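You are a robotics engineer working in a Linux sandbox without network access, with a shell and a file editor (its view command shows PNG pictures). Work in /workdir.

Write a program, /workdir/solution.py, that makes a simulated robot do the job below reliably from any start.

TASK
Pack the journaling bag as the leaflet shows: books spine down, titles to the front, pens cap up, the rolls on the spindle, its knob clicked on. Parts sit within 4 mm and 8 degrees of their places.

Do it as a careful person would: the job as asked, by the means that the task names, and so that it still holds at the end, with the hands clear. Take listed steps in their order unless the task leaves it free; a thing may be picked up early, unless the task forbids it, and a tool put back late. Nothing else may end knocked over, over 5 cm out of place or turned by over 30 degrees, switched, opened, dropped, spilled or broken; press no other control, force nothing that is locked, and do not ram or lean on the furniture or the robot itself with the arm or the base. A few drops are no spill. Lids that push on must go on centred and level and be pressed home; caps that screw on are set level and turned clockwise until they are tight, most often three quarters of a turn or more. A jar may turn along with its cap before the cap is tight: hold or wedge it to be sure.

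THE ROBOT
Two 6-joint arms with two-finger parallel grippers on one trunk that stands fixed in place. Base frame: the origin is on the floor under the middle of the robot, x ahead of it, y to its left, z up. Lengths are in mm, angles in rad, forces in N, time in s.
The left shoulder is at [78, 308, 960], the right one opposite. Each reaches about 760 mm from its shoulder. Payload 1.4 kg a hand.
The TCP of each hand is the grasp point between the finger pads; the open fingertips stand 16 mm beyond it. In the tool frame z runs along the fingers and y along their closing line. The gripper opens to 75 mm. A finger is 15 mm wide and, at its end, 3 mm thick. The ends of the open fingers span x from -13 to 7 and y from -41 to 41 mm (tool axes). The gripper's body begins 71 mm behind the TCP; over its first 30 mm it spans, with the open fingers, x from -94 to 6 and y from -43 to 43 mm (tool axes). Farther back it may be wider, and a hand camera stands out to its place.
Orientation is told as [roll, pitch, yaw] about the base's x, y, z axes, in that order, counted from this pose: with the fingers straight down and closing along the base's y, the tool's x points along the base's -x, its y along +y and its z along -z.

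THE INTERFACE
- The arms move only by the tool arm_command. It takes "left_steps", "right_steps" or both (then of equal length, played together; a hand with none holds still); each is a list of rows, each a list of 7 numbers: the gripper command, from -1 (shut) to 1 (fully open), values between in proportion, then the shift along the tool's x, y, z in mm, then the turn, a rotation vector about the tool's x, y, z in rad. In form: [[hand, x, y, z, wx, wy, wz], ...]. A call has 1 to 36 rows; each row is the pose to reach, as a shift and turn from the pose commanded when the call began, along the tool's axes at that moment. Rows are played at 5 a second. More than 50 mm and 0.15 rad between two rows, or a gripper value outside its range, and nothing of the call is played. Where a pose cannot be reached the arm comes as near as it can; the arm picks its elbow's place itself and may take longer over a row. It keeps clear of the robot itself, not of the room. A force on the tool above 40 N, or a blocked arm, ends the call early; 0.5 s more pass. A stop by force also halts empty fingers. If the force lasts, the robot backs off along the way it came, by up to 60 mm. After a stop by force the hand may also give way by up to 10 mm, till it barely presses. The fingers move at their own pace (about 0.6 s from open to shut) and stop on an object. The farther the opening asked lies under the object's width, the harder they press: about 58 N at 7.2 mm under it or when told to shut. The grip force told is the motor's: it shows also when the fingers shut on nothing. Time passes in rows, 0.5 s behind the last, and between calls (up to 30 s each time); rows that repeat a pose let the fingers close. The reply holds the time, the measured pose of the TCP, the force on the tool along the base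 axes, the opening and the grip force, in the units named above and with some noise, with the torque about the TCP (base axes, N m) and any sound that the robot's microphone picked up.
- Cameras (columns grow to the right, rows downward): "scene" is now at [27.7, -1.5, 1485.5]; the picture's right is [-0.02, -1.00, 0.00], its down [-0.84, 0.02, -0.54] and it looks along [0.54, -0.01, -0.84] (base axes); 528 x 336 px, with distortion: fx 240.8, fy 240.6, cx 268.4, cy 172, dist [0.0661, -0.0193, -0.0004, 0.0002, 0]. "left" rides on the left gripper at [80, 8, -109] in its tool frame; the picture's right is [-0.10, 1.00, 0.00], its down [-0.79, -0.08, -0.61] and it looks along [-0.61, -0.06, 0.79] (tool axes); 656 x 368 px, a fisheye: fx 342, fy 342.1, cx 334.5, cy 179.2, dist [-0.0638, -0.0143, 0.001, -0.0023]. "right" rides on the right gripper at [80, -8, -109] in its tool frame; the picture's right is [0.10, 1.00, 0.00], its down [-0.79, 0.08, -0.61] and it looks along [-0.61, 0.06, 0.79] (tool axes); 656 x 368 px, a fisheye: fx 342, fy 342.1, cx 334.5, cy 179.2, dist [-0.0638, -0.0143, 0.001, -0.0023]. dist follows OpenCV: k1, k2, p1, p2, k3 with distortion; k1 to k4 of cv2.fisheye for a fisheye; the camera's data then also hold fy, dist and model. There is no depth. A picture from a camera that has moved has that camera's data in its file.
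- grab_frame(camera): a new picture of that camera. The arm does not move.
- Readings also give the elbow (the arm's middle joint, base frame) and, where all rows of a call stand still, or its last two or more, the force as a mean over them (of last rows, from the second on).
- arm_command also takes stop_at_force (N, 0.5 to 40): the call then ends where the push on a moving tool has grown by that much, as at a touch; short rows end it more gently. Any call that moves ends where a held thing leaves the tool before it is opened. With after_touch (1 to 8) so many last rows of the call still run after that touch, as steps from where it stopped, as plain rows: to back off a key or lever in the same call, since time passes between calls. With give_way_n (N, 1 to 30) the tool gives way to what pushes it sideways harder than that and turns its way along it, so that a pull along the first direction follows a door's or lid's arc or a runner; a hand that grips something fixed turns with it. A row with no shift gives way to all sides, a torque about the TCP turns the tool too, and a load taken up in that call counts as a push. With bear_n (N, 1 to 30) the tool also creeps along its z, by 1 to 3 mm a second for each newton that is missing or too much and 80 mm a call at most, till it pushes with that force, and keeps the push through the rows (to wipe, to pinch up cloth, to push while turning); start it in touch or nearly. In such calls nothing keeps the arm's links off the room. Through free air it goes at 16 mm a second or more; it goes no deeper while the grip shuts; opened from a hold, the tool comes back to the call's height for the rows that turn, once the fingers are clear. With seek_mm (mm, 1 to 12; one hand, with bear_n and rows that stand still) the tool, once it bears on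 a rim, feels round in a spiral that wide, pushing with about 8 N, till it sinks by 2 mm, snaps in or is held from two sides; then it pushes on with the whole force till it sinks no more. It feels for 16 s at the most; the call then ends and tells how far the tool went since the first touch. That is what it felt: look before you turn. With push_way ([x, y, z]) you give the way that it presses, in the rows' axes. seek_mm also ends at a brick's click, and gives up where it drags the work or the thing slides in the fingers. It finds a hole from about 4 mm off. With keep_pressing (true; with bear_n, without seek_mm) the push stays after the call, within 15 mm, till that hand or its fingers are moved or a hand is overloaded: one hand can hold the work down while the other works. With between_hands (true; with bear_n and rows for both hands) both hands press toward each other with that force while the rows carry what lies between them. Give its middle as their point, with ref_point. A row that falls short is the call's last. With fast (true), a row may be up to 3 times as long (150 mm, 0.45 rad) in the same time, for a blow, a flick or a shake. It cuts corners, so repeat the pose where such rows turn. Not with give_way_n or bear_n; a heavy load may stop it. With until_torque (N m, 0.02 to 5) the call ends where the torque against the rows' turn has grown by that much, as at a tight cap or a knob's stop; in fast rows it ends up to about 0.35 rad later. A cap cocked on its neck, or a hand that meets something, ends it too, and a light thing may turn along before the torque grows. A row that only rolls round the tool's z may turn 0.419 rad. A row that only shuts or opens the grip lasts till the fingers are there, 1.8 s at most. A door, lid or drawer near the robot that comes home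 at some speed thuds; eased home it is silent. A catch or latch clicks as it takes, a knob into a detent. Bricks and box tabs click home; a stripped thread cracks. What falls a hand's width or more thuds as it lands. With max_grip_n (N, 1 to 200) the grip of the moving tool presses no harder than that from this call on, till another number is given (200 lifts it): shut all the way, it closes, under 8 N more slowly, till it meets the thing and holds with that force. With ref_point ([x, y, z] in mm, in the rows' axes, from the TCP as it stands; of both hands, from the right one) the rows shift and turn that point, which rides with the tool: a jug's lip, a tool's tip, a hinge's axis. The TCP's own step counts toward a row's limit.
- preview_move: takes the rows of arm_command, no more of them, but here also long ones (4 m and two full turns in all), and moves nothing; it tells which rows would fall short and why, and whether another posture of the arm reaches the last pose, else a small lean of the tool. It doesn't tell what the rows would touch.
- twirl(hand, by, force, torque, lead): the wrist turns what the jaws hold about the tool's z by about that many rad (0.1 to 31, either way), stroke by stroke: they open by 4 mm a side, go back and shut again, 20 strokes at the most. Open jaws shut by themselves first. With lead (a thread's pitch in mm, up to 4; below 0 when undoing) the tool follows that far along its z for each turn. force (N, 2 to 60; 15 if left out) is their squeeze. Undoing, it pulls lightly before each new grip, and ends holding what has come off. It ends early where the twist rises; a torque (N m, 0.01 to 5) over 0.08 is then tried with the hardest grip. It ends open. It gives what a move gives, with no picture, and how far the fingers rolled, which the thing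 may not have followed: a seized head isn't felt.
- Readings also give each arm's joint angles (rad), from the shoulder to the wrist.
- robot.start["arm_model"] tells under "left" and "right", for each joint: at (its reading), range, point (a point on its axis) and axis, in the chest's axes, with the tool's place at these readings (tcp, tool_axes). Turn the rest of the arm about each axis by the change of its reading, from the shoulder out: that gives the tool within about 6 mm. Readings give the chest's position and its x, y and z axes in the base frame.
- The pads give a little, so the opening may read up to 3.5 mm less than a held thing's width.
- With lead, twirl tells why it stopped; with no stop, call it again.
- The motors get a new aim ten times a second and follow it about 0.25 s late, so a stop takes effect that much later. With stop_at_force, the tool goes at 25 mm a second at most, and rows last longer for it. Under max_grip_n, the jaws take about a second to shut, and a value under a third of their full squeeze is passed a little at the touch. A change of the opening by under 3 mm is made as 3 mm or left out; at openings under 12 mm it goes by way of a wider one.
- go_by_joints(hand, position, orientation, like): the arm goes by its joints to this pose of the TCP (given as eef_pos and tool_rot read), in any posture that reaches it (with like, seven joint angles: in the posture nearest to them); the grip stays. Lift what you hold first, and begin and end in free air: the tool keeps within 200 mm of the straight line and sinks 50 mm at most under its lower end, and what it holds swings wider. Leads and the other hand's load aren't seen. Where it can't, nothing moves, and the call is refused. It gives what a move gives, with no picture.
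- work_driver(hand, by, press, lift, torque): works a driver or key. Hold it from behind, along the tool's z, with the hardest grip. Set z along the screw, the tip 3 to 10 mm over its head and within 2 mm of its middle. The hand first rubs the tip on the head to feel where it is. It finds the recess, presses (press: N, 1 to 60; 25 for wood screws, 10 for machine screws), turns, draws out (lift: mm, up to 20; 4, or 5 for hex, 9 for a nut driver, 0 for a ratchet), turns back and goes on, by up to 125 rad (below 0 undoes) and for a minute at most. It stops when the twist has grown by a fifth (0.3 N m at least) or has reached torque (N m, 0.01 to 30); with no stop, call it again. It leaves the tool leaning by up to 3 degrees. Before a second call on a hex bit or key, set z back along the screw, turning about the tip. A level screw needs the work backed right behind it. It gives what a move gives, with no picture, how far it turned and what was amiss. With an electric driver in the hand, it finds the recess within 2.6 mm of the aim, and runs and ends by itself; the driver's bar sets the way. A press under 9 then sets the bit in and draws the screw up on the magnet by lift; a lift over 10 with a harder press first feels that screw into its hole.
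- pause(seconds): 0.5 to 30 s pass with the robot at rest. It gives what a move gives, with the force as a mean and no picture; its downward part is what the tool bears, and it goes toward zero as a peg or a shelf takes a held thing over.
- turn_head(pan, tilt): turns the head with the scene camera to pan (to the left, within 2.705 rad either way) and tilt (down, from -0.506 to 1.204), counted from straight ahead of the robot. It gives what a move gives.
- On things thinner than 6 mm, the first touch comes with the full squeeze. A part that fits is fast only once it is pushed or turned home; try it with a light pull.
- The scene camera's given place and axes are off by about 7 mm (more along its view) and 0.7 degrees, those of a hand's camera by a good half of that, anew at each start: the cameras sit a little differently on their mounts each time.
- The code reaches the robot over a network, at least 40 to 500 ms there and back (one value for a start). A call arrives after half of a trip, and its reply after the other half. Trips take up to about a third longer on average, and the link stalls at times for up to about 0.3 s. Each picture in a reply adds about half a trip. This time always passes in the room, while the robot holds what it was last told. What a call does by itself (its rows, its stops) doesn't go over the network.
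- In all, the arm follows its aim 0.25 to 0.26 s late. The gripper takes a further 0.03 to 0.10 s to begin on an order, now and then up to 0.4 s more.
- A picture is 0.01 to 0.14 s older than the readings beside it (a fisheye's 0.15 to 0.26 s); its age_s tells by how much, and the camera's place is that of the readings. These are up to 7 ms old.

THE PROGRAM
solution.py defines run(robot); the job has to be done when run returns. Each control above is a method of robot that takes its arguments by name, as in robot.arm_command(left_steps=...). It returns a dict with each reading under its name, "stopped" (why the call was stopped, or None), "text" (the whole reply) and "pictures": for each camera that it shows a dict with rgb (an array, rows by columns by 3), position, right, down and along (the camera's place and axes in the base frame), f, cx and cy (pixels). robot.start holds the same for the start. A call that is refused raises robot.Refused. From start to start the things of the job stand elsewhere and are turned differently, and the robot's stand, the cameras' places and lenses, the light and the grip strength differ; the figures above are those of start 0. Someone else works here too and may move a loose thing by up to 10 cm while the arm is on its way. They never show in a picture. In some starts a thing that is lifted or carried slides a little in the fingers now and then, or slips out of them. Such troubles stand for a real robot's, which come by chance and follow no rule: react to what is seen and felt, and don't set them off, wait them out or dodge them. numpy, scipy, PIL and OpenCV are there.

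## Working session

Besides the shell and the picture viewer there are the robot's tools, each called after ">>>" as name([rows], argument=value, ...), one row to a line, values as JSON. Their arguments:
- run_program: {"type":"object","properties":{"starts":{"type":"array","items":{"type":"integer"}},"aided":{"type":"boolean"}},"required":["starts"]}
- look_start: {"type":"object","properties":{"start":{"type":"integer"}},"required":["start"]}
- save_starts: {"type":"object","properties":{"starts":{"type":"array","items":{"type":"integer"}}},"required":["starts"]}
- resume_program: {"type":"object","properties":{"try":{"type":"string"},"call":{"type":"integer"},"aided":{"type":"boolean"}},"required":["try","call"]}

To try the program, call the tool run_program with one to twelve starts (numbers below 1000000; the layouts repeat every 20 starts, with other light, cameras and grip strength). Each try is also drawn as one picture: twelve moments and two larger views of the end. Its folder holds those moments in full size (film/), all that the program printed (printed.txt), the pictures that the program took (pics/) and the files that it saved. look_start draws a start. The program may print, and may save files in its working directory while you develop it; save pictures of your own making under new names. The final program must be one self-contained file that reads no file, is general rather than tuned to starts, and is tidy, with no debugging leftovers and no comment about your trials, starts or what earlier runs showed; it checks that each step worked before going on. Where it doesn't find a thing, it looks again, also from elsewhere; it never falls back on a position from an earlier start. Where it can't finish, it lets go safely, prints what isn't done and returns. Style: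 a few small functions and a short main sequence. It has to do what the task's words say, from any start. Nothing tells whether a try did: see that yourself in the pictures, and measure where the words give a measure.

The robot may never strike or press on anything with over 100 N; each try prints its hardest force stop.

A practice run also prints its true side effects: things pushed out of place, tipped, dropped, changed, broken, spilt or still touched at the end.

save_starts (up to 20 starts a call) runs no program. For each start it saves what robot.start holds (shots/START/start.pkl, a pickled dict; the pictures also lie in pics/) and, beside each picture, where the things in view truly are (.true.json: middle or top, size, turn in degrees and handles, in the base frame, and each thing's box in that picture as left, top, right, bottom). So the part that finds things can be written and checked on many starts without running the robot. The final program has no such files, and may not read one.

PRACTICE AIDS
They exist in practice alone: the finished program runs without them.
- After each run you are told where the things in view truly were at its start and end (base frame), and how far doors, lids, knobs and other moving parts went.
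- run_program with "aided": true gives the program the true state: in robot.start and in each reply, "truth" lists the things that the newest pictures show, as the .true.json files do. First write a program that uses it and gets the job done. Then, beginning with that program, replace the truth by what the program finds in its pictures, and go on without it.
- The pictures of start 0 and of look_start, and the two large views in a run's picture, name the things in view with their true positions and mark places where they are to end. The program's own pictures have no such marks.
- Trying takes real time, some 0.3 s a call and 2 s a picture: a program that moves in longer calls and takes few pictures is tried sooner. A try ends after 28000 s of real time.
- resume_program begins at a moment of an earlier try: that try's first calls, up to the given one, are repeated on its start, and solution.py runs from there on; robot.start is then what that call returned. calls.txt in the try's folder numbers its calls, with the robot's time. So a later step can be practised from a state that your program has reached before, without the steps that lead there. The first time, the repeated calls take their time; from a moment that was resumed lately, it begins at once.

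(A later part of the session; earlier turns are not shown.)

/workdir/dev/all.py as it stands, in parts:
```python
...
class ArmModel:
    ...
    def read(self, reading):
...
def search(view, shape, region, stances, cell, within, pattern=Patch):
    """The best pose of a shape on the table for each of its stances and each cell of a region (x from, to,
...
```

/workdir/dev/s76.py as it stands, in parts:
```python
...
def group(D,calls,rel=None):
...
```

View /workdir/v/a.png

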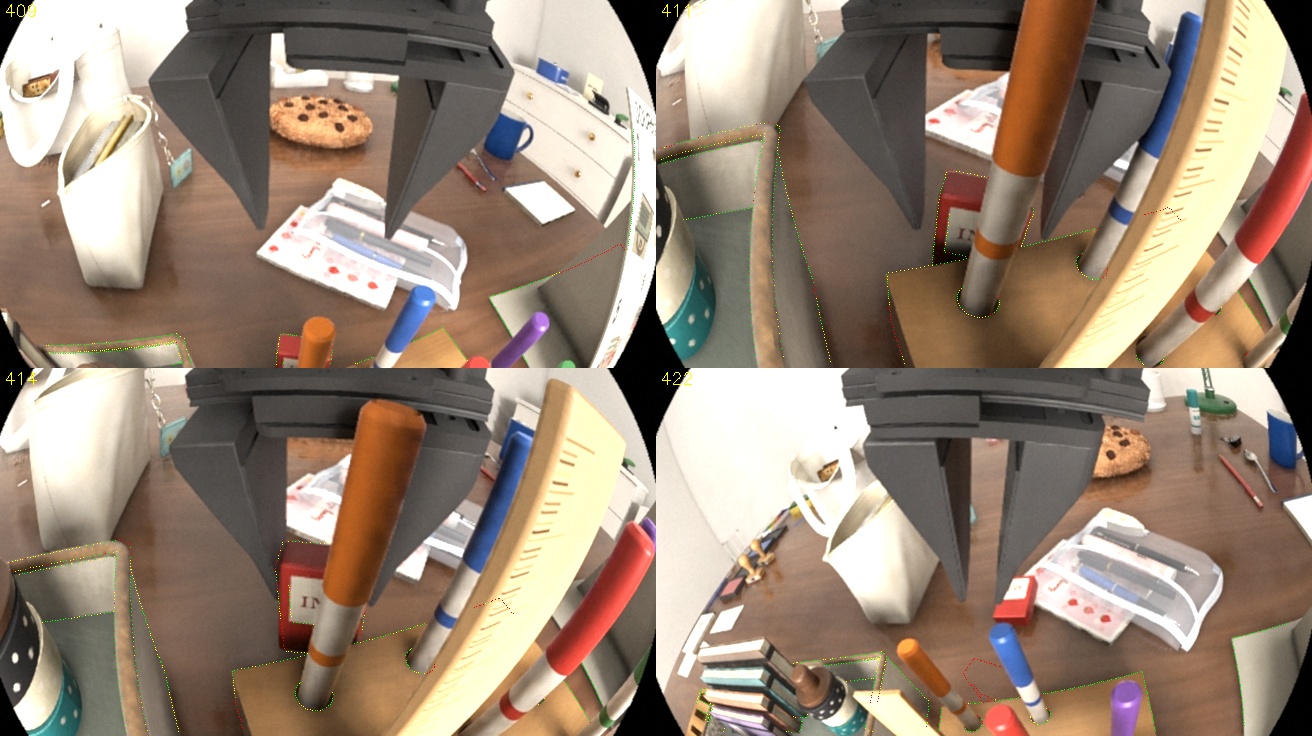

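```bash
cd /workdir && python - <<'EOF'
import glob,re,collections
for d in sorted(glob.glob('runs/02[234]_start*')):
    held=None; qs=[]; lines=open(d+'/notes.txt').read().split('\n'); part=None
    for i,line in enumerate(lines):
        m=re.search(r'===== (.*)',line)
        if m: part=m.group(1)
        if 'look' in line and (held or 'taken' in lines[i+1]):
            m=re.search(re.escape(part[:6])+r':(?:[\d.]+>)?([\d.]+)/(\d+)',line)
            if m and float(m.group(1))<0.33 and int(m.group(2))>60: qs.append((line.split()[0],part[:8],m.group(1),m.group(2)))
        if 'taken' in line: held=True
        if re.search('SINK.*True|CLICK True|slipped',line): held=False
    if qs: print(d[-2:],' '.join('%s%s:%s/%s'%q for q in qs[:12]))
EOF
cat src/p3_things.py
```

```text
70 [284]correcti:0.31/150
74 [304]ink pad:0.26/212
75 [215]knob:0.32/237
77 [260]peg stam:0.27/290
79 [214]cream ro:0.31/348
80 [189]cream ro:0.28/466 [191]cream ro:0.29/473
81 [246]correcti:0.31/310
85 [236]correcti:0.28/297
88 [179]cream ro:0.27/514 [348]knob:0.25/295
89 [267]correcti:0.22/360 [269]correcti:0.26/406 [271]correcti:0.26/408
90 [308]correcti:0.28/173
92 [237]correcti:0.32/252
94 [154]cream ro:0.27/507 [382]correcti:0.32/333
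95 [123]sketchbo:0.31/1006
96 [234]correcti:0.19/420 [236]correcti:0.24/414 [238]correcti:0.23/355 [244]correcti:0.22/350 [250]correcti:0.20/355 [256]correcti:0.21/321 [262]correcti:0.23/352 [268]correcti:0.23/350
99 [385]eraser:0.19/264 [387]eraser:0.21/241 [389]eraser:0.25/248


# ---------------------------------------------------------------- what the things look like

TABLE_COLOUR = np.array([98.0, 78.0, 67.0])
WHITE, CREAM, WOOD, LEATHER = (238, 234, 230), (228, 218, 200), (160, 118, 76), (142, 118, 94)
FELT, CANVAS, SHADE, STEEL = (98, 102, 96), (210, 202, 192), (42, 42, 40), (76, 78, 84)
DECK_Z, RIM_Z, RACK_Z, BLOCK_Z = 55.0, 83.3, 28.0, 36.0      # heights; the deck is the top of the bag's insert
SPINDLE = (85.0, 32.0)
# Cuts through a finger: z, x of its far edge, y of its inner and outer face.
FINGER = [(16, -6, 0.3, 3.3), (-9, -25, 0.3, 7.4), (-50, -64, 3.6, 24), (-63, -64, 4.6, 24)]

# name: length, thickness, height, colour, y of its slot in the bag, y of its slot in the rack
BOOKS = {'ticket album': (125, 10, 80, (140, 105, 165), -0.8, -57), 'pocket diary': (140, 12, 92, (205, 115, 65), 16.7, -19),
         'sketchbook': (148, 14, 105, (45, 120, 120), 36.0, 19), 'travel journal': (160, 16, 120, (100, 75, 65), 57.3, 57)}
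ROLLS = {'teal roll': (60, 125, 128), 'cream roll': (204, 196, 178), 'black roll': (62, 60, 61)}
# name: colour, place in the block; in the bag they stand in this order from the left
PENS = {'red pen': ((185, 62, 58), (0, 23)), 'orange pen': ((198, 112, 50), (-52, 69)), 'green pen': ((85, 145, 88), (52, -23)),
        'blue pen': ((58, 92, 168), (0, 69)), 'purple pen': ((118, 77, 155), (52, 23))}
# The bag's holes. name: x, y, depth, and the diameter or the length and width
HOLES = {**{name: (-45, book[4], 40, book[0] + 3, book[1] + 2) for name, book in BOOKS.items()},
         'eraser': (-99.8, -53.8, 22, 24, 13.8), 'correction roller': (-40, -53.8, 22, 31.8, 17.8),
         'peg stamp': (22, -53.8, 22, 19.7, 19.7), 'ink pad': (85.8, -53.8, 18, 37.8, 18.7),
         'paste stick': (101.8, -20.9, 35, 21.3), 'ruler': (52, -27.9, 45, 27.5, 5.1),
         **{name: (-110 + 30 * i, -27.9, 45, 13.5) for i, name in enumerate(PENS)}}

# The leaflet's board and foot, from their left front corner: pose, size and colour
LEAFLET = [(shift(z=1) @ spin(0, -np.pi / 6), (424, 3, 305), (300, 300, 288)), (np.eye(4), (424, 195, 2), (175, 172, 161))]


def leaflet_shape():
    return Shape(*[Solid(apply(pose, box(x, y, 0, z, x / 2, y / 2)), colour) for pose, (x, y, z), colour in LEAFLET])


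def bag_shape():
    holes = [Solid((drum if len(size) == 1 else box)(*size, DECK_Z - depth, DECK_Z + 0.01, x, y), SHADE)
             for x, y, depth, *size in HOLES.values()]
    rim = [apply(shift(x, y, RIM_Z) @ spin(axis, np.pi / 2), drum(5.2, -half, half))
           for x, y, axis, half in ((0, -72.5, 1, 132), (0, 72.5, 1, 132), (-132.5, 0, 0, 72), (132.5, 0, 0, 72))]
    return Shape(Solid(box(266, 146.4, 0, RIM_Z), CANVAS, Solid(box(261.2, 141, 3, RIM_Z + 0.01), CANVAS)),
                 Solid(box(261.2, 141, 3, DECK_Z), FELT, *holes), *[Solid(rod, LEATHER) for rod in rim],
                 Solid(hull(drum(27.6, DECK_Z, 98.3, *SPINDLE), drum(22.5, 98.3, 101, *SPINDLE)), (210, 165, 118)),
                 Solid(hull(drum(7.8, 101, 109.5, *SPINDLE), drum(5.5, 109.5, 111, *SPINDLE)), (210, 165, 118)),
                 Solid(box(44, 0.6, 40, 66, 0, -73.5), (125, 62, 32)))


def rack_shape():
    slots = [Solid(box(length + 4, width + 3, 6, RACK_Z + 0.01, 0, y), (50, 38, 25)) for length, width, _, _, _, y in BOOKS.values()]
    return Shape(Solid(box(180, 150, 0, RACK_Z), WOOD, *slots))


def block_shape():
    pockets = [drum(14.7, 6, BLOCK_Z + 0.01, *at) for _, at in PENS.values()] + [drum(22.3, 18, BLOCK_Z + 0.01, 0, -23)]
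    pockets += [box(length, width, 18, BLOCK_Z + 0.01, x, y) for length, width, x, y in (
        (28, 6, -52, 23), (24, 14, -52, -69), (32, 18, -52, -23), (20, 20, 0, -69), (38, 19, 52, -69))]
    return Shape(Solid(box(160, 175, 0, BLOCK_Z), WOOD, *[Solid(pocket, (70, 55, 40)) for pocket in pockets]))


def book_shape(length, width, height, colour):
    covers = [Solid(box(length, 1, 0, height, 0, side * (width - 1.6) / 2), colour) for side in (-1, 1)]
    pages = [Solid(box(length - 4.5, width - 2.6, low, high), CREAM) for low, high in ((2, height - 3.3), (height - 3.3, height - 3))]
    return Shape(*covers, *pages, Solid(box(length, width - 2.6, 0, 2), colour),
                 Solid(box(length + 0.4, width, height - 16, height - 11), (55, 52, 50)),
                 Solid(box(22, 0.3, height * 0.2, height * 0.76, -length * 0.22, 0.3 - width / 2), CREAM))


def roll_shape(colour):
    core = colour if sum(colour) > 400 else (190, 182, 170)
    return Shape(Solid(drum(41.2, 0, 14.7), colour, Solid(drum(33, -0.01, 14.71), core)),
                 Solid(drum(33, 0, 14.7), core, Solid(drum(30, -0.01, 14.71), (170, 162, 156))))


def pen_shape(colour):
    return Shape(Solid(drum(12, 0, 88), WHITE), Solid(drum(12.2, 61, 67), colour),
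                 Solid(hull(drum(12.7, 88, 133), drum(9.5, 133, 135)), colour))


@functools.cache
def lit_knob_shape():
    """The knob as it looks from afar, where no hand shades it."""
    return Shape(Solid(drum(37, 0, 3.4), (103, 83, 71)), Solid(drum(15.6, 3.4, 20.5), (115, 89, 72)),
                 Solid(hull(drum(15.6, 20.5, 20.6), drum(13.6, 21.9, 22)), (142, 113, 97)))


@functools.lru_cache(maxsize=8)
def gripper_shape(side, opening):
    """The fingers and the palm in the tool's axes; side is 1 for the right hand."""
    solids = [Solid(box(100, 100, -101, -70, -44), STEEL), Solid(box(86, 59, -70, -63, -37, -side * (opening / 2 - 5.5)), STEEL)]
    for way in (-1, 1):
        cuts = [[(x, way * (y + opening / 2), z) for x in (6, far) for y in faces] for z, far, *faces in FINGER]
        solids += [Solid(hull(lower, upper), STEEL) for lower, upper in zip(cuts, cuts[1:])]
    return Shape(*solids)


def part_shapes():
    shapes = {name: book_shape(*book[:4]) for name, book in BOOKS.items()}
    shapes.update({name: roll_shape(colour) for name, colour in ROLLS.items()})
    shapes.update({name: pen_shape(colour) for name, (colour, _) in PENS.items()})
    return shapes | {
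        'knob': Shape(Solid(drum(37.9, 0, 3.2), (100, 80, 68)), Solid(drum(37.9, 3.2, 3.5), (84, 70, 62)),
                      Solid(hull(drum(17.1, 3.5, 3.6), drum(17.6, 19.6, 19.7), drum(15.6, 20.9, 21)), (92, 74, 64))),
        'paste stick': Shape(Solid(drum(20, 0, 12.4), WHITE), Solid(drum(19.2, 12.4, 60.2), (88, 128, 66)),
                             Solid(hull(drum(19.7, 60.2, 84), drum(18, 84, 85)), WHITE)),
        'eraser': Shape(Solid(box(21.6, 11.6, 0, 42), (58, 78, 130)), Solid(box(20.4, 10.8, 42, 60), WHITE)),
        'correction roller': Shape(Solid(box(29, 15, 0, 51), (185, 145, 40)),
                                   Solid(hull(box(25, 11.5, 51, 52), box(8, 11.5, 71, 72)), WHITE)),
        'peg stamp': Shape(Solid(box(18, 18, 0, 59.5), (175, 135, 95)), Solid(box(18, 18, 59.5, 60), (230, 195, 155)),
                           Solid(drum(12, 60, 60.6), (165, 85, 65))),
        'ink pad': Shape(Solid(box(35.4, 16.4, 0, 54), (180, 56, 50)), Solid(box(26, 16.8, 23, 46), WHITE)),
        'ruler': Shape(Solid(box(25.6, 3.6, 0, 150), (255, 245, 200)))}


@dataclass
class Place:
    """Where a part goes in a carrier, how deep it goes in there, and in how many turns it looks the same."""
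    carrier: str
    pose: np.ndarray
    depth: float
    turns: int


@functools.cache
def places():
    """The parts' places, in the order of the leaflet's steps."""
    alike = dict.fromkeys([*PENS, 'paste stick'], 24) | {'correction roller': 2, 'ink pad': 2, 'peg stamp': 4}
    sunk = [(name, Place('bag', shift(x, y, DECK_Z - depth), depth, alike.get(name, 1))) for name, (x, y, depth, *_) in HOLES.items()]
    stacked = [(name, Place('bag', shift(*SPINDLE, DECK_Z + 15 * i), 45 - 15 * i, 24)) for i, name in enumerate(ROLLS)]
    return dict(sunk[:len(BOOKS)] + stacked + [('knob', Place('bag', shift(*SPINDLE, 101), 10, 24))] + sunk[len(BOOKS):])


@functools.cache
def homes():
    """Where the parts that come in the rack or the block stand in it."""
    spots = {name: ('rack', 0, book[5], RACK_Z, 22) for name, book in BOOKS.items()}
    spots |= {name: ('block', *at, BLOCK_Z, 30) for name, (_, at) in PENS.items()}
    spots |= {'ruler': ('block', -52, 23, BLOCK_Z, 30), 'paste stick': ('block', 0, -23, BLOCK_Z, 18),
              'eraser': ('block', -52, -69, BLOCK_Z, 18)}
    return {name: Place(carrier, shift(x, y, top - depth), depth, places()[name].turns)
            for name, (carrier, x, y, top, depth) in spots.items()}
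```

```bash
cd /workdir && sed -n 215,335p src/p5_vision.py; cat src/p2_solids.py | sed -n 1,132p; sed -n 60,115p src/p4_belief.py
```

```text
            step = spread @ np.linalg.solve(np.eye(6) + info @ spread, pull) - start
    like = np.minimum(4 / 3 * like, 0.8) if strict else like
    found = like * np.exp(-miss ** 2 / (0.8 + np.square(0.3 * view.focal[0] / outline.distance))) * outline.weights
    quality, ways = found.sum() / outline.weights.sum(), unit(effect[:, :2])
    if strict:
        quality = eigvalsh(ways.T * found @ ways + 5 * quality * np.eye(2), ways.T * outline.weights @ ways + 5 * np.eye(2))[0]
    # A slim shape's size in the picture tells little of its distance.
    sight = (inverse(outline.seen_as)[:3, 3] - shape.centre) * max(0.6 / np.median(shape.high - shape.low) - 0.004, 0)
    damping = inverse(np.eye(6) + info @ (MODEL_ERROR + covariance(np.r_[sight, 0, 0, 0][:, None])))
    return Fit(start + step, damping @ info, damping @ pull, quality, outline.length)


class Pattern:
    """Some points of a shape as a view should show them; `points` are in the camera's axes."""
    view = points = gap = None

    def seek(self, reach, fineness):
        """The shift along the table, up to `reach` either way, after which the picture is most like
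        the pattern; that likeness, up to 1; and the share of the pattern that is in sight."""
        view = self.view
        pixels = view.project(self.points)
        slopes = np.stack([view.project(self.points + way) - pixels for way in view.pose[:2, :3]])
        count = 2 * reach * np.linalg.norm(slopes[:, 0], axis=1).max() * fineness / self.gap
        shifts = grid(*[np.linspace(-reach, reach, int(count) + 2)] * 2)
        pixels = pixels.astype(np.float32) + np.tensordot(shifts.astype(np.float32), slopes.astype(np.float32), 1)
        in_sight = (view.depth_at(pixels) > np.linalg.norm(self.points, axis=1) - 10).astype(np.float32)
        like, share = self.likeness(pixels, in_sight), in_sight.mean(1)
        best = (like * np.minimum(share, 0.8)).argmax()
        return shift(*shifts[best]), like[best], share[best]


class Patch(Pattern):
    """The colours of a shape and of the ground round it, which is taken to look like the table."""

    def __init__(self, view, shape, pose):
        self.view, eye = view, view.pose[:3, 3]
        corners = view.project(apply(inverse(view.pose) @ pose, hull(*[solid.corners for solid in shape.solids])))
        rim = cv2.convexHull(corners.astype(np.float32))
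        border = 0.2 * np.sqrt(cv2.contourArea(rim)) + 1
        self.gap = border / 2.5
        pixels = grid(*[np.arange(low - border, high + border, self.gap) for low, high in zip(corners.min(0), corners.max(0))])
        rays = view.rays(pixels[[cv2.pointPolygonTest(rim, pixel, True) > -border for pixel in pixels.tolist()]])
        level = shift(z=TABLE_Z - apply(pose, shape.skin[::20])[:, 2].min())
        distance, colour = cast([(shape, level @ pose)], eye + level[:3, 3], rays)
        self.points, self.tones = apply(inverse(view.pose), eye + rays * distance[:, None]), tone(colour)

    def likeness(self, pixels, weights):
        seen, count = lookup(layers_of(self.view)[2], pixels) * weights[..., None], weights.sum(1) + 1e-3
        own, other = weights @ self.tones, seen.sum(1)
        shared = seen.reshape(len(seen), -1) @ self.tones.ravel() - dot(own, other) / count
        power = weights @ dot(self.tones, self.tones) + dot(seen, seen).sum(1) - (dot(own, own) + dot(other, other)) / count
        return 2 * shared / (power + 1e-3 * count + 1e-3)


class Trace(Pattern):
    """The run of a shape's edges; this finds one that has the table's own colour."""

    def __init__(self, view, shape, pose):
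        self.view, self.gap, seen_as = view, 1.6, inverse(view.pose) @ pose
        points, runs = np.swapaxes(shape.contours(inverse(seen_as)[:3, 3])[::2], 0, 1)
        sights = apply(pose, points) - view.pose[:3, 3]
        shown = cast([(shape, pose)], view.pose[:3, 3], unit(sights))[0] > np.linalg.norm(sights, axis=1) - 1
        self.points = apply(seen_as, points[shown])
        x, y = (view.project(apply(seen_as, (points + runs)[shown])) - view.project(self.points)).T
        length = np.hypot(x, y) + 1e-6
        self.ways = np.c_[x * x - y * y, 2 * x * y] / length[:, None] / length.sum()

    def likeness(self, pixels, weights):
        return dot(dot(lookup(grain_of(self.view), pixels), self.ways), weights)


def search(view, shape, region, stances, cell, within, pattern=Patch):
    """The best pose of a shape on the table for each of its stances and each cell of a region (x from, to,
    y from, to) that lies within some distance of the camera, as a list of score and pose."""
    found = []
    for middle in grid(*[np.arange(low + cell / 2, high + cell / 2, cell) for low, high in (region[:2], region[2:])]):
        sight = apply(inverse(view.pose), [(*middle, TABLE_Z)])
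        distance = np.linalg.norm(sight)
        if distance < within and view.shows(view.project(sight), -0.3 * cell * view.focal[0] / distance)[0]:
            for pose in on_table(*middle, 0) @ stances:
                move, like, share = pattern(view, shape, pose).seek(cell / 2, 1)
                found.append((like * min(share, 0.8), move @ pose))
    return found


def sameness(first, second, points):
    """Up to 1: how much alike some points of the room look in two views."""
    tones = [lookup(layers_of(view)[2], view.project(apply(inverse(given_pose(view.picture)), points))) for view in (first, second)]
    return np.corrcoef(*[(seen - seen.mean(0)).ravel() for seen in tones])[0, 1]


def best_views(views, shape, pose):
    """The views that show a shape at a pose best, with weights that add up to less than 1."""
    samples = apply(pose, shape.skin[::len(shape.skin) // 30 + 1])
    weights = np.array([view.sharpness(samples).mean() for view in views])
    best = np.argsort(-weights)[:min(4, np.count_nonzero(weights))]
    return [(views[i], weights[i] / (weights[best].sum() + 0.1)) for i in best]


def appraise(views, shape, pose, scene):
    """From 0 to 1: how well some views bear out a shape near a pose on the table; and the pose seen."""
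    total, poses = 0.0, [(0.0, pose)]
    for view, weight in best_views(views, shape, pose):
        seen = Patch(view, shape, pose).seek(10, 2)[0] @ pose
        upright = adjoint(inverse(seen) @ shift(*seen[:3, 3])) * sigmas(2, 1, 0.005, 0.25)
        fit = fit_outline(view, shape, seen, covariance(upright), scene)
        seen = seen @ pose_of(fit.step)
        score = (2 * fit.quality + Patch(view, shape, seen).seek(1, 2)[1]) / 3
        total += weight * score
        poses.append((weight * score ** 3, seen))
    return total, max(poses, key=lambda entry: entry[0])[1]


def retrace(views, shape, pose):
    """From 0 to 1: how well the edges in some views run along a shape's outline near a pose; and the pose seen."""
    seen = [(weight, *Trace(view, shape, pose).seek(10, 1.5)) for view, weight in best_views(views, shape, pose)]
    poses = [(0.0, pose)] + [(weight * like ** 3, move @ pose) for weight, move, like, _ in seen]
    return sum(weight * like for weight, _, like, _ in seen), max(poses, key=lambda entry: entry[0])[1]


# ---------------------------------------------------------------- solids and shapes

FAR = 3000.0


def box(length, width, low, high, x=0.0, y=0.0):
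    return np.array(list(itertools.product((x - length / 2, x + length / 2), (y - width / 2, y + width / 2),
                                           (low, high))))


def drum(diameter, low, high, x=0.0, y=0.0):
    angle = np.linspace(0, 2 * np.pi, 24, endpoint=False)
    ring = np.c_[np.cos(angle), np.sin(angle)] * diameter * 0.503 + (x, y)
    return np.vstack([np.c_[ring, np.full(24, z)] for z in (low, high)])


def hull(*corner_sets):
    return np.vstack(corner_sets)


class Solid:
    """A convex body of one colour, less the convex holes that are cut out of it."""

    def __init__(self, corners, colour, *holes):
        self.colour, self.holes = np.array(colour, float), holes
        body = ConvexHull(corners)
        self.corners, self.triangles = body.points[body.vertices], body.points[body.simplices]
        self.low, self.high, self.round = corners.min(0), corners.max(0), len(self.corners) > 24
        self.centre = (self.low + self.high) / 2
        self.radius = np.linalg.norm(corners - self.centre, axis=1).max()
        self.planes, face = np.unique(body.equations.round(5) + 0.0, axis=0, return_inverse=True)
        face = face.ravel()
        i, k = np.nonzero(face[:, None] < face[body.neighbors])
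        start, end = self.triangles[i, (k + 1) % 3], self.triangles[i, (k + 2) % 3]
        counts = np.ceil(np.linalg.norm(end - start, axis=1) / 1.5).astype(int)
        edge = np.repeat(np.arange(len(i)), counts)
        share = np.concatenate([(np.arange(n) + 0.5) / n for n in counts])[:, None]
        run = (end - start)[edge]
        sides = self.planes[face[i], :3], self.planes[face[body.neighbors[i, k]], :3]
        # Each row: a point on an edge, the piece of edge it stands for, the normals of the two faces.
        self.edges = np.stack([start[edge] + share * run, run / counts[edge, None], sides[0][edge], sides[1][edge]], 1)

    def span(self, eye, rays):
        """Where rays enter and leave the body, and the normals of the faces there."""
        slope = rays @ self.planes[:, :3].T + 1e-12
        reach = -(self.planes @ np.append(eye, 1)) / slope
        enter, leave = np.where(slope < 0, reach, 0), np.where(slope > 0, reach, np.inf)
        return enter.max(1), leave.min(1), self.planes[enter.argmax(1), :3], self.planes[leave.argmin(1), :3]

    def cast(self, eye, rays):
        """Distance, colour and normal of what the rays hit."""
        depth, leave, normal, _ = self.span(eye, rays)
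        colour = np.tile(self.colour, (len(rays), 1))
        for hole in self.holes:
            near = np.flatnonzero(toward(hole, eye, rays))
            first, last, _, wall = hole.span(eye, rays[near])
            inside = (first <= depth[near]) & (depth[near] < last)
            near = near[inside]
            depth[near], colour[near], normal[near] = last[inside], hole.colour, -wall[inside]
        return np.where(depth < leave, depth, np.inf), colour, normal

    def moved(self, pose):
        return Solid(apply(pose, self.corners), self.colour, *[hole.moved(pose) for hole in self.holes])

    def outside(self, points):
        """How far points lie outside the body; less than zero within it."""
        return (points @ self.planes[:, :3].T + self.planes[:, 3]).max(1)

    def skin(self, gap):
        """Points all over the surface, about `gap` apart."""
        points = []
        for a, b, c in self.triangles:
            n = int(np.linalg.norm([a - b, b - c, c - a], axis=1).max() / gap * 1.5) + 1
            i, j = np.triu_indices(n + 1)
            points.append(a + np.outer(i, b - a) / n + np.outer(n - j, c - a) / n)
        points = np.vstack(points)
        points = points[np.unique((points / gap).round(), axis=0, return_index=True)[1]]
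        for hole in self.holes:
            points = points[hole.outside(points) > 0]
        return points


def toward(body, eye, rays):
    """Which rays pass through the sphere round a solid or shape."""
    offset = body.centre - eye
    room = offset @ offset - body.radius ** 2
    return rays @ offset > (np.sqrt(room) if room > 0 else -np.inf)


class Shape:
    """A set of solids in one frame."""

    def __init__(self, *solids):
        self.solids = solids
        corners = np.vstack([solid.corners for solid in solids])
        self.low, self.high, self.round = corners.min(0), corners.max(0), all(solid.round for solid in solids)
        self.centre = (self.low + self.high) / 2
        self.radius = np.linalg.norm(corners - self.centre, axis=1).max()
        mouths = [hole.edges[hole.edges[:, 0, 2] > hole.corners[:, 2].max() - 1e-3] for solid in solids for hole in solid.holes]
        self.edges = np.vstack([solid.edges for solid in solids] + mouths)
        self.mouth = np.arange(len(self.edges)) >= len(self.edges) - sum(map(len, mouths))

    def moved(self, pose):
        return Shape(*[solid.moved(pose) for solid in self.solids])

    def skin(self):
        return np.vstack([solid.skin(2.5) for solid in self.solids])

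    def contours(self, eye):
        """The edges that may show from a place: the solids' outlines and the mouths of their holes."""
        facing = np.einsum('nij,nj->ni', self.edges[:, 2:], eye - self.edges[:, 0]) > 0
        return self.edges[(facing[:, 0] != facing[:, 1]) | self.mouth, :2]


def cast(scene, eye, rays):
    """Distance and colour of what rays hit first: the table, or one of the scene's shapes at their poses."""
    depth = np.minimum((TABLE_Z - 2 - eye[2]) / np.minimum(rays[:, 2], -1e-6), FAR)
    colour = np.tile(TABLE_COLOUR, (len(rays), 1))
    for shape, pose in scene:
        own_eye, own_rays = (eye - pose[:3, 3]) @ pose[:3, :3], rays @ pose[:3, :3]
        passing = np.flatnonzero(toward(shape, own_eye, own_rays))
        for solid in shape.solids if len(passing) else ():
            near = passing[toward(solid, own_eye, own_rays[passing])]
            if len(near):
                distance, paint, normal = solid.cast(own_eye, own_rays[near])
                hit = distance < depth[near]
                light = 0.58 + 0.42 * np.maximum(normal[hit] @ pose[2, :3], 0)
                depth[near[hit]], colour[near[hit]] = distance[hit], paint[hit] * light[:, None]
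    return depth, colour

    @property
    def pose(self):
        return self.local if self.carrier is None else self.carrier.pose @ self.local

    def slope(self):
        """How the pose, in its own axes, depends on the belief's errors."""
        slope = np.zeros((6, len(self.belief.cov)))
        slope[:, self.slots] = np.eye(6)
        return slope if self.carrier is None else slope + adjoint(inverse(self.local)) @ self.carrier.slope()

    def slope_from(self, other):
        return self.slope() - adjoint(inverse(self.pose) @ other.pose) @ other.slope()

    def absorb(self, step):
        self.local = self.local @ pose_of(step)

    def put(self, local, spread, carrier=None):
        self.local, self.carrier = local, carrier
        self.belief.fade(self.slots, spread)

    def loosen(self, spread):
        self.belief.loosen(self.slots, spread)


class Thing(Node):
    """A node with a shape; its origin lies at its foot, with x along its length and y to its back."""

    def __init__(self, belief, name, shape):
        super().__init__(belief, np.eye(4), np.zeros(6))
        self.name, self.found, self.ever_found, self.snapped = name, False, False, False
        self.shape = self.free_shape = shape
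        self.rest = None        # its carrier and its pose there when it was picked up

    def put(self, local, spread, carrier=None):
        super().put(local, spread, carrier)
        self.found = self.ever_found = True


class ArmModel:
    """Where a tool truly is for its joint readings. The unknowns are joint offsets, the base's
    place, sag under gravity, play in the first joint and a small rest that changes along the way."""
    WANDER = np.array([0.5, 0.5, 0.5, 0.003, 0.003, 0.003])
    SPREAD = np.r_[[0.035] * 6, 4, 4, 4, 0.02, 0.02, 0.01, [0.015] * 4, 0.002, WANDER]
    USUAL = np.r_[[0] * 16, -0.0027, [0] * 6]

    def __init__(self, belief, side):
        self.belief, self.side = belief, side
        self.errors, self.slots = self.USUAL.copy(), belief.enrol(self, self.SPREAD)
        self.joints, self.swing, self.pose = None, 0.0, None

    def true_pose(self, joints, errors=None):
        errors = self.errors if errors is None else errors
        shoulder, elbow, wrist, tool = link_frames(self.side, joints)
        hand = apply(tool, [(-44, 0, -100)])[..., 0, :]
        outward = spin(2, self.side * joints[..., 0])[..., :3, :2]
```

```bash
cd /workdir; wc -l src/*.py; cat dev/build.sh; cat dev/e10.py; ls runs | tail -15
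```

```text
   120 src/p1_geometry.py
   132 src/p2_solids.py
   139 src/p3_things.py
   152 src/p4_belief.py
   332 src/p5_vision.py
   162 src/p6_arms.py
   242 src/p7_paths.py
   329 src/p8_room.py
   428 src/p9_job.py
  2036 total
#!/bin/bash
# build.sh [experiment.py] : dev build of solution.py
cd /workdir; cat src/p[0-9]*.py dev/hook.py ${1:+dev/$1} > solution.py; python -c "compile(open('solution.py').read(),'s','exec')"

T_START = time.time()
def overtime(*a):
    if time.time() - T_START > 5100: print('TIME CAP'); raise TimeoutError
wrap(globals(), 'recover', None, overtime)
wrap(Room, 'look_at', None, lambda *a, **k: overtime())
023_start85
023_start86
023_start87
023_start88
023_start89
024_start90
024_start91
024_start92
024_start93
024_start94
024_start95
024_start96
024_start97
024_start98
024_start99
```

```bash
cd /workdir; cat src/p9_job.py
```

```text
# ---------------------------------------------------------------- planning a part's way

ASKEW = pose_of([(0, 0, 0, *tip, turn) for tip in ((0, 0), (0.15, 0), (-0.15, 0), (0, 0.15), (0, -0.15)) for turn in (0, 0.25, -0.25)])


@dataclass
class Plan:
    """Which arm takes a part, with the tool's pose in the part's axes and the width gripped, and where to."""
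    cost: float
    arm: Arm
    grip: np.ndarray
    width: float
    place: Place


def turned(pose, turns):
    return pose @ spin(2, np.arange(turns) * 2 * np.pi / turns)


def depth_of(part):
    """How deep a part stands in its hole."""
    if part.carrier is None:
        return 0
    return max({'bag': DECK_Z, 'rack': RACK_Z, 'block': BLOCK_Z}[part.carrier.name] - part.local[2, 3], 0)


def rate_picks(room, arm, part, pose, depth):
    """Where a loose part is hard to get at, the fingers may come out of square: it turns with them as they shut."""
    grips, poses = grips_for(part.shape), turned(pose, places()[part.name].turns)
    costs, square, _ = rate_holds(arm, grips, poses, room.obstacles(part), depth, 12)
    if depth or part.shape.round or (costs + grips.costs).min() < 5:
        return costs, square
    poses = poses[:, None] @ shift(z=part.shape.high[2] - 12) @ ASKEW @ shift(z=12 - part.shape.high[2])
    others, askew, _ = rate_holds(arm, grips, poses.reshape(-1, 4, 4), room.obstacles(part), 0, 16)
    return np.minimum(costs, others + 3), np.where((costs <= others + 3)[:, None, None], square, askew)


def rate_puts(room, arm, part, place, grips):
    gaps = [gap for gap in (0, 5, 10, 16, 22) if gap <= place.depth / 2]
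    poses = turned(room.things[place.carrier].pose @ place.pose, place.turns)
    return rate_holds(arm, grips, poses, room.obstacles(part), place.depth, 5, gaps)


def stations(room, part):
    """Where a part can be set down on its way: where it came from, or on a free place on top of the rack."""
    if part.name in homes():
        return [homes()[part.name]]
    spots = [shift(x, y, RACK_Z) for x in (-60, 0, 60) for y in (-38.5, 0, 37.5)]
    balls = lambda spot: np.c_[apply(room.things['rack'].pose @ spot, [(0, 0, 30)]), 28]
    turns = places()[part.name].turns
    return [Place('rack', spot @ spin(2, np.pi / 2), 0, turns) for spot in spots if clearance(balls(spot), room.blocks(part)) > 0]


def plan_move(room, part, place):
    """The next move of a part: straight to its place, or to a station if that makes the way much easier."""
    grips = grips_for(part.shape)
    picks = {arm: rate_picks(room, arm, part, part.pose, depth_of(part)) for arm in room.arms}
    puts = {arm: rate_puts(room, arm, part, place, grips)[0] for arm in room.arms}

    def plan_for(arm, target, costs):
        costs = costs + grips.costs + picks[arm][0]
        best = costs.argmin()
        return Plan(costs[best], arm, inverse(part.pose) @ picks[arm][1][best] @ grips.poses[best], grips.widths[best], target)

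    plans = [plan_for(arm, place, puts[arm]) for arm in room.arms]
    for station in stations(room, part) if min(plan.cost for plan in plans) > 7 and part.name not in homes() else ():
        pose = room.things[station.carrier].pose @ station.pose
        onward = min([(grips.costs + rate_picks(room, arm, part, pose, 0)[0] + puts[arm]).min()
                      for arm in room.arms if puts[arm].min() < 30], default=np.inf)
        plans += [plan_for(arm, station, rate_puts(room, arm, part, station, grips)[0] + onward + 3)
                  for arm in room.arms if picks[arm][0].min() < 30]
    return min(plans, key=lambda plan: plan.cost)


# ---------------------------------------------------------------- taking a part

def confirm(room, arm, *things):
    """Look with a hand at what it holds and at some things, which have to be where they are thought to be."""
    missed = room.look(arm, *things, *filter(None, [arm.held])).missed
    for thing in things:
        if thing in missed:
            raise Missed(thing)


def slide(arm, pose, height, pace, touching=False):
    """Move the tool straight up or down to a height above a pose."""
    start = arm.true_pose(arm.meant)[2, 3] - pose[2, 3]
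    heights = np.linspace(start, height, int(abs(height - start) / 8) + 2)
    arm.follow(column(arm, pose, heights[1:]), pace, touching)


def widest(room, arm, part, pose, openings, spare):
    """The first of some openings that leaves the fingers room to spare at and above a pose, or else the last."""
    joints, obstacles = column(arm, pose, (0, 15, 30, 45)), room.obstacles(part)[1:]
    roomy = [clearance(arm_balls(arm, joints, opening), obstacles).min() > spare for opening in openings[:-1]]
    return min(openings[np.argmax(roomy + [True])], WIDE_OPEN)


def pinched(arm, part):
    """A part's pose in the tool's axes once the fingers have centred it and set it square to themselves."""
    local = inverse(arm.pose) @ part.pose
    across = unit(local[1, :3] * (1, 1, 0))
    across = local[:3, :3] @ (across if part.shape.round else across.round())
    turn = unit(np.cross(across, (0, 1, 0))) * np.arccos(min(across[1], 1))
    local = shift(z=PAD) @ pose_of(np.r_[0, 0, 0, turn]) @ shift(z=-PAD) @ local
    return shift(y=-local[1, 3]) @ local


def reach(room, part, plan):
    """Bring the open fingers down round a part."""
    arm = plan.arm
    arm.asked = widest(room, arm, part, part.pose @ plan.grip, plan.width + np.array([30, 22, 16]), 6)
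    room.go(arm, part.pose @ plan.grip)
    if part not in room.look(arm, part).shown and part not in room.just_found:
        raise Missed(part)
    for leniency in (1, 1, 2):
        slide(arm, part.pose @ plan.grip, 0, 14)
        room.look(arm, part)
        miss = apply(inverse(part.pose @ plan.grip) @ arm.pose, [(0, 0, PAD)])[0] - (0, 0, PAD)
        if (np.abs(miss) < leniency * np.array([3, 4, 4])).all():
            return
        slide(arm, part.pose @ plan.grip, 12, 14)
    raise Mishap(f'the fingers do not get round the {part.name}')


def take(room, part, plan):
    """Grip a part and lift it clear of its hole."""
    arm, depth, local = plan.arm, depth_of(part), pinched(plan.arm, part)
    arm.set_grip(0, max_grip_n=20 if part.name in (*ROLLS, 'eraser') else 200)
    if not max(1, plan.width - 6) < arm.opening < plan.width + 4:
        raise Mishap(f'the grip on the {part.name} has failed', part)
    if part.name == 'eraser':       # it gives in the grip
        part.shape = part.shape.moved(np.diag(np.r_[((arm.opening + 0.4) / plan.width) ** np.abs(local[1, :3]).round(), 1]))
    part.rest = part.carrier, part.local
    part.put(local, adjoint(inverse(local)) * (0.8, 0.2, 0.8, 0.003, 0.012, 0.003), arm)
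    arm.held, arm.gripped = part, arm.opening
    slide(arm, arm.true_pose(arm.meant), depth + 15, 10)
    confirm(room, arm)


# ---------------------------------------------------------------- setting a part into its place

LEAN, SET_BACK = 0.14, 3.0          # how far a part leans about each axis to enter its hole, and how far back its foot lands
BOOK_LEAN, BOOK_SET_BACK = 0.09, 5.0        # the same along a book
BEAR = 3.0                          # the force that a foot bears down with
# The pulls on a foot, toward the hole and across.
DRAW = np.array([(2.7, 0), (2.7, 1), (2.7, -1), (2.7, 0)])
CIRCLE = np.array([(0, -1.8), (-1.8, 0), (0, 1.8), (0.5, 0)])


def choose_entry(insertion):
    """How a part is to lean, where its foot is to land and which way it is drawn then, so that one edge of it leads
    into the hole. A book dips one end well into its slot. The knob has the hole itself, and leans the other way.
    Ways that have been tried are less welcome."""
    part, arm, options = insertion.part, insertion.arm, []
    most = np.full(2, -LEAN) if part.name == 'knob' else LEAN * np.minimum(1, 20 / insertion.foot)
    shares = (0,) if part.name in ROLLS else (1, 0.7, 0.45, 0.2, 0)
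    for angle, share in itertools.product(np.arange(1, 9, 1 if part.shape.round else 2) * np.pi / 4, shares):
        way = np.array([np.cos(angle), np.sin(angle)])
        lean, landing = np.sqrt(2) * share * most * way, -SET_BACK * insertion.firmness * share ** 0.6 * way
        if part.name in BOOKS:
            lean[0], landing[0] = BOOK_LEAN * np.sign(way[0]), -BOOK_SET_BACK * np.sign(way[0])
        joints, forced = insertion.reach_for(lean, [(*landing, 8, 1), (*-0.3 * landing, 0, 1.1)])
        cost = np.exp((2 - insertion.room_at(joints).min()) / 2) + np.exp(-arm.leeway(joints).min() / 0.05) + 15 * forced.max()
        cost += 0.5 * sum(np.allclose(way, other) for other in insertion.tried)
        options.append((2 * share ** 0.7 - cost + RANDOM.uniform(0, 0.2), lean, landing, way))
    return best_first(options)[0][1:]


class Insertion:
    """A held part on its way into a place."""
    UPRIGHT = np.zeros(2)

    def __init__(self, room, arm, place):
        self.room, self.arm, self.part, self.carrier = room, arm, arm.held, room.things[place.carrier]
        held = Grips(inverse(self.part.local)[None], np.array([arm.opening]), np.zeros(1))
        (self.cost,), (pose,), (self.gap,) = rate_puts(room, arm, self.part, place, held)
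        self.seat, self.depth = inverse(self.carrier.pose) @ pose, place.depth
        self.foot = np.ptp(self.part.shape.skin[self.part.shape.skin[:, 2] < 1, :2], axis=0)
        self.firmness, self.tried = 1.5 if self.part.name == 'knob' else 1, []

    @property
    def mouth(self):
        return self.carrier.pose @ self.seat @ shift(z=self.depth)

    @property
    def tool(self):
        """The tool's pose with the part's foot in the hole's mouth."""
        return self.mouth @ inverse(self.part.local)

    @property
    def offset(self):
        return (inverse(self.mouth) @ self.part.pose)[:3, 3]

    def reach_for(self, lean, stages):
        """Reach for some stages: the place of the foot over the mouth, and the share of the lean."""
        stages = np.array(stages, float)
        poses = self.mouth @ pose_of(np.c_[stages[:, :3], np.outer(stages[:, 3], (-lean[1], lean[0], 0))])
        return reach_for(self.arm, poses @ inverse(self.part.local), self.part.local[:3, 3], LEANS)

    def joints_for(self, lean, stages):
        return self.reach_for(lean, stages)[0]

    def room_at(self, joints):
        """The room left round the hand and the part, but for its foot."""
        balls = arm_balls(self.arm, joints, self.arm.opening, self.part)
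        return clearance(balls[:, balls[-1, :, 2] > self.mouth[2, 3] + 12], [self.room.clutter, *self.room.blocks()])

    def push(self, lean, stages, pace, driven=False):
        """Go through some stages in touch; each ends with the force that the foot is to push with."""
        joints, forces = self.joints_for(lean, stages), np.array(stages, float)[:, 4:] @ self.mouth[:3, :3].T
        leads = self.arm.give(joints, self.part.local[:3, 3], forces)
        self.arm.follow(joints + leads, pace, touching=True, drive=leads[-1] * driven)

    def hover(self, lean, landing):
        """Line the part up on the side where it has most room, and bring it down to just above its landing."""
        heights, above = np.linspace(max(self.offset[2], 14), 14, 4), max(9, 7 + np.abs(lean) @ self.foot / 2)
        ways = [[(*aside, height, 0) for height in heights] for aside in grid(*[(0, -6, 6)] * 2)]
        way = min(ways, key=lambda way: np.exp(-self.room_at(self.joints_for(lean, way)) / 4).mean() + 0.006 * np.hypot(*way[0][:2]))
        for _ in range(3):
            if np.linalg.norm(self.offset[:2] - way[0][:2]) > max(2.5, self.room_at(self.joints_for(lean, way)).min() - 4):
                self.arm.follow(self.joints_for(lean, way[:1]), 7)
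        self.arm.follow(self.joints_for(lean, way + [(*landing, above, 1)]), 7)
        confirm(self.room, self.arm, self.carrier)
        return self.offset[2] < above + 9

    def draw(self, lean, way, pulls, bear):
        """Pull at the part's foot, some way and across it."""
        pulls = self.firmness * np.array(pulls) @ [way, way[::-1] * (-1, 1)]
        self.push(lean, [(0, 0, -2, 1, *pull, -bear) for pull in pulls], 5, driven=True)

    def enter(self):
        """Set the part's foot on the hole, draw it across until it drops in, and right the part. Tells whether it went in.
        A book is not pressed down till then, since it would turn in the fingers and jam."""
        lean, landing, way = choose_entry(self)
        self.tried.append(way)
        if not self.hover(lean, landing):
            return False
        bear = BEAR * self.firmness
        early = 0 if self.part.name in BOOKS else bear
        self.push(lean, [(*landing, height, 1, 0, 0, -force) for height, force in ((3, 0), (-2, 0), (-2, early))], 3)
        if lean.any():
            self.draw(lean, way, DRAW, early)
        else:
            confirm(self.room, self.arm, self.carrier)
            way = unit(-self.offset[:2])
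            for pulls in (2 / 3 * DRAW, CIRCLE):
                if self.offset[2] > -4:
                    self.draw(lean, way, pulls, bear)
        self.push(lean, [(0, 0, -4, 0, *0.4 * bear * way * lean.any(), -bear), (0, 0, -9, 0, 0, 0, -1 - bear)], 5)
        return self.offset[2] < -min(self.depth / 2, 12)

    def sink(self):
        """Push the part down as far as the hand can go with it. Tells whether it is deep enough to drop home."""
        for extra in (0 if self.gap else 5, 12, 20):
            slide(self.arm, self.tool, self.gap - self.depth - extra, 6, touching=True)
            if self.offset[2] < self.gap - self.depth + 4:
                return True
        return self.offset[2] + self.depth < min(self.gap + 9, max(self.depth / 2, 9))

    def press(self, force):
        self.push(self.UPRIGHT, [(0, 0, -self.depth, 0, 0, 0, -force)], 5)

    def click(self):
        """Press the part on a little harder each time. Tells whether it was heard to snap on, or else holds against a light pull."""
        with contextlib.suppress(Mishap):
            for force in np.arange(8, 31, 2.5):
                if not self.part.snapped and np.linalg.norm(self.offset[:2]) < 6:
                    self.press(force)
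        self.press(0.5)
        if not self.part.snapped:
            seated = self.offset[2]
            for force in (-2, -4.5):
                if self.offset[2] < seated + 4:
                    self.press(force)
            self.part.snapped = self.offset[2] < seated + 4
            self.press(0)
        return self.part.snapped

    def carry_out(self):
        self.room.go(self.arm, self.tool)
        confirm(self.room, self.arm, self.carrier)
        for _ in range(6):
            entered = not self.depth or self.enter() or self.part.snapped
            if entered and (self.click() if self.part.name == 'knob' and self.depth else self.sink()):
                return
            slide(self.arm, self.tool, max(12, self.offset[2] + 15), 7, touching=True)
            self.part.loosen(0.3 * self.room.doubt(self.part))
        raise Mishap(f'the {self.part.name} does not go in', self.carrier)


def release(room, arm):
    """Open the fingers as wide as there is room for, and lift them clear."""
    arm.set_grip(widest(room, arm, arm.held, arm.pose, arm.opening + np.array([20, 14, 10, 7]), 2))
    arm.unload()
    slide(arm, arm.true_pose(arm.meant), 50, 12)


def put(room, insertion):
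    """Set a held part into a place, let go of it and see how it stands; a knob that holds needs no look."""
    insertion.carry_out()
    arm, part, carrier = insertion.arm, insertion.part, insertion.carrier
    if insertion.depth:
        room.stand(part, carrier, insertion.seat)
    else:
        room.stand(part, None, carrier.pose @ insertion.seat)
    release(room, arm)
    if not part.snapped:
        confirm(room, arm, carrier, part)


def is_packed(part):
    place = places()[part.name]
    if not part.found or part.carrier is None or part.carrier.name != place.carrier:
        return False
    if part.name == 'knob':
        return part.snapped
    error = inverse(place.pose) @ part.local
    return np.linalg.norm(apply(error, [part.shape.centre])[0] - part.shape.centre) < 3.5 and error[2, 2] > np.cos(np.radians(7))


# ---------------------------------------------------------------- the job

TRIES = 10
HOPELESS = 30       # a move that costs more than this would hit something
STACK = [*ROLLS, 'knob']


def recover(room, mishap):
    """Get the hands clear after a mishap, and give up the place of the thing that is in doubt."""
    print(f'Trying again: {mishap}.')
    for arm in room.arms:
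        if arm.has_dropped:
            room.lose(arm.held)
            arm.unload()
    if mishap.thing:
        room.lose(mishap.thing)
    for arm in room.arms:
        if not arm.parked:
            if not arm.held and not arm.asked:
                arm.set_grip(arm.opening + 12)
            with contextlib.suppress(Mishap):
                slide(arm, arm.pose, 80, 12, touching=True)
            arm.sync()


def to_station(room, part):
    insertions = [Insertion(room, part.carrier, station) for station in stations(room, part)]
    if not insertions:
        raise Mishap(f'there is no place to set the {part.name} down')
    return min(insertions, key=lambda insertion: insertion.cost)


def pack(room, part):
    """Bring a part to its place in the bag, by way of a station if need be. Tells whether it is there."""
    plan, failures = None, 0
    for _ in range(TRIES):
        try:
            room.find_again(part)
            if is_packed(part):
                return True
            if part.carrier not in room.arms:
                plan, failures = plan_move(room, part, places()[part.name]), 0
                if plan.cost > HOPELESS:
                    return False
                reach(room, part, plan)
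                take(room, part, plan)
            insertion = Insertion(room, plan.arm, plan.place)
            put(room, insertion if failures < 2 and insertion.cost < HOPELESS else to_station(room, part))
        except Mishap as mishap:
            failures += not isinstance(mishap, Missed)
            recover(room, mishap)
    return is_packed(part)


def put_back(room, arm):
    """Get rid of a part that can't be packed: into a station, or else set down where it was picked up."""
    part = arm.held
    with contextlib.suppress(Mishap):
        room.find_again(part)
        put(room, to_station(room, part))
    if arm.held:
        carrier, local = part.rest
        tool = (local if carrier is None else carrier.pose @ local) @ inverse(part.local)
        with contextlib.suppress(Mishap):
            room.go(arm, tool)
            slide(arm, tool, 0, 7, touching=True)
        room.lose(part)
        with contextlib.suppress(Mishap):
            release(room, arm)


def pack_all(room, names):
    """Pack some parts in their order. Those that can't be packed for now are returned."""
    left = []
    for name in names:
        if name in STACK and set(left) & set(STACK) or not pack(room, room.things[name]):
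            left.append(name)
        for arm in room.arms:
            if arm.held:
                put_back(room, arm)
    return left


def find_all(room):
    """Find everything. What is learnt from a carrier that is moved meanwhile is wrong, so then it starts afresh."""
    for _ in range(4):
        try:
            views = room.survey()
        except Mishap as mishap:
            recover(room, mishap)
        else:
            return room.find_parts([room.things[name] for name in places() if name not in homes()], views)
    raise Mishap('the things can not be made out')


def run(robot):
    room, left = Room(robot), list(places())
    try:
        find_all(room)
        left = pack_all(room, pack_all(room, left))
        for arm in room.arms:
            room.park(arm)
    except Mishap as mishap:
        print(f'Giving up: {mishap}.')
    print('Not packed: ' + ', '.join(left) if left else 'The bag is packed.')
```

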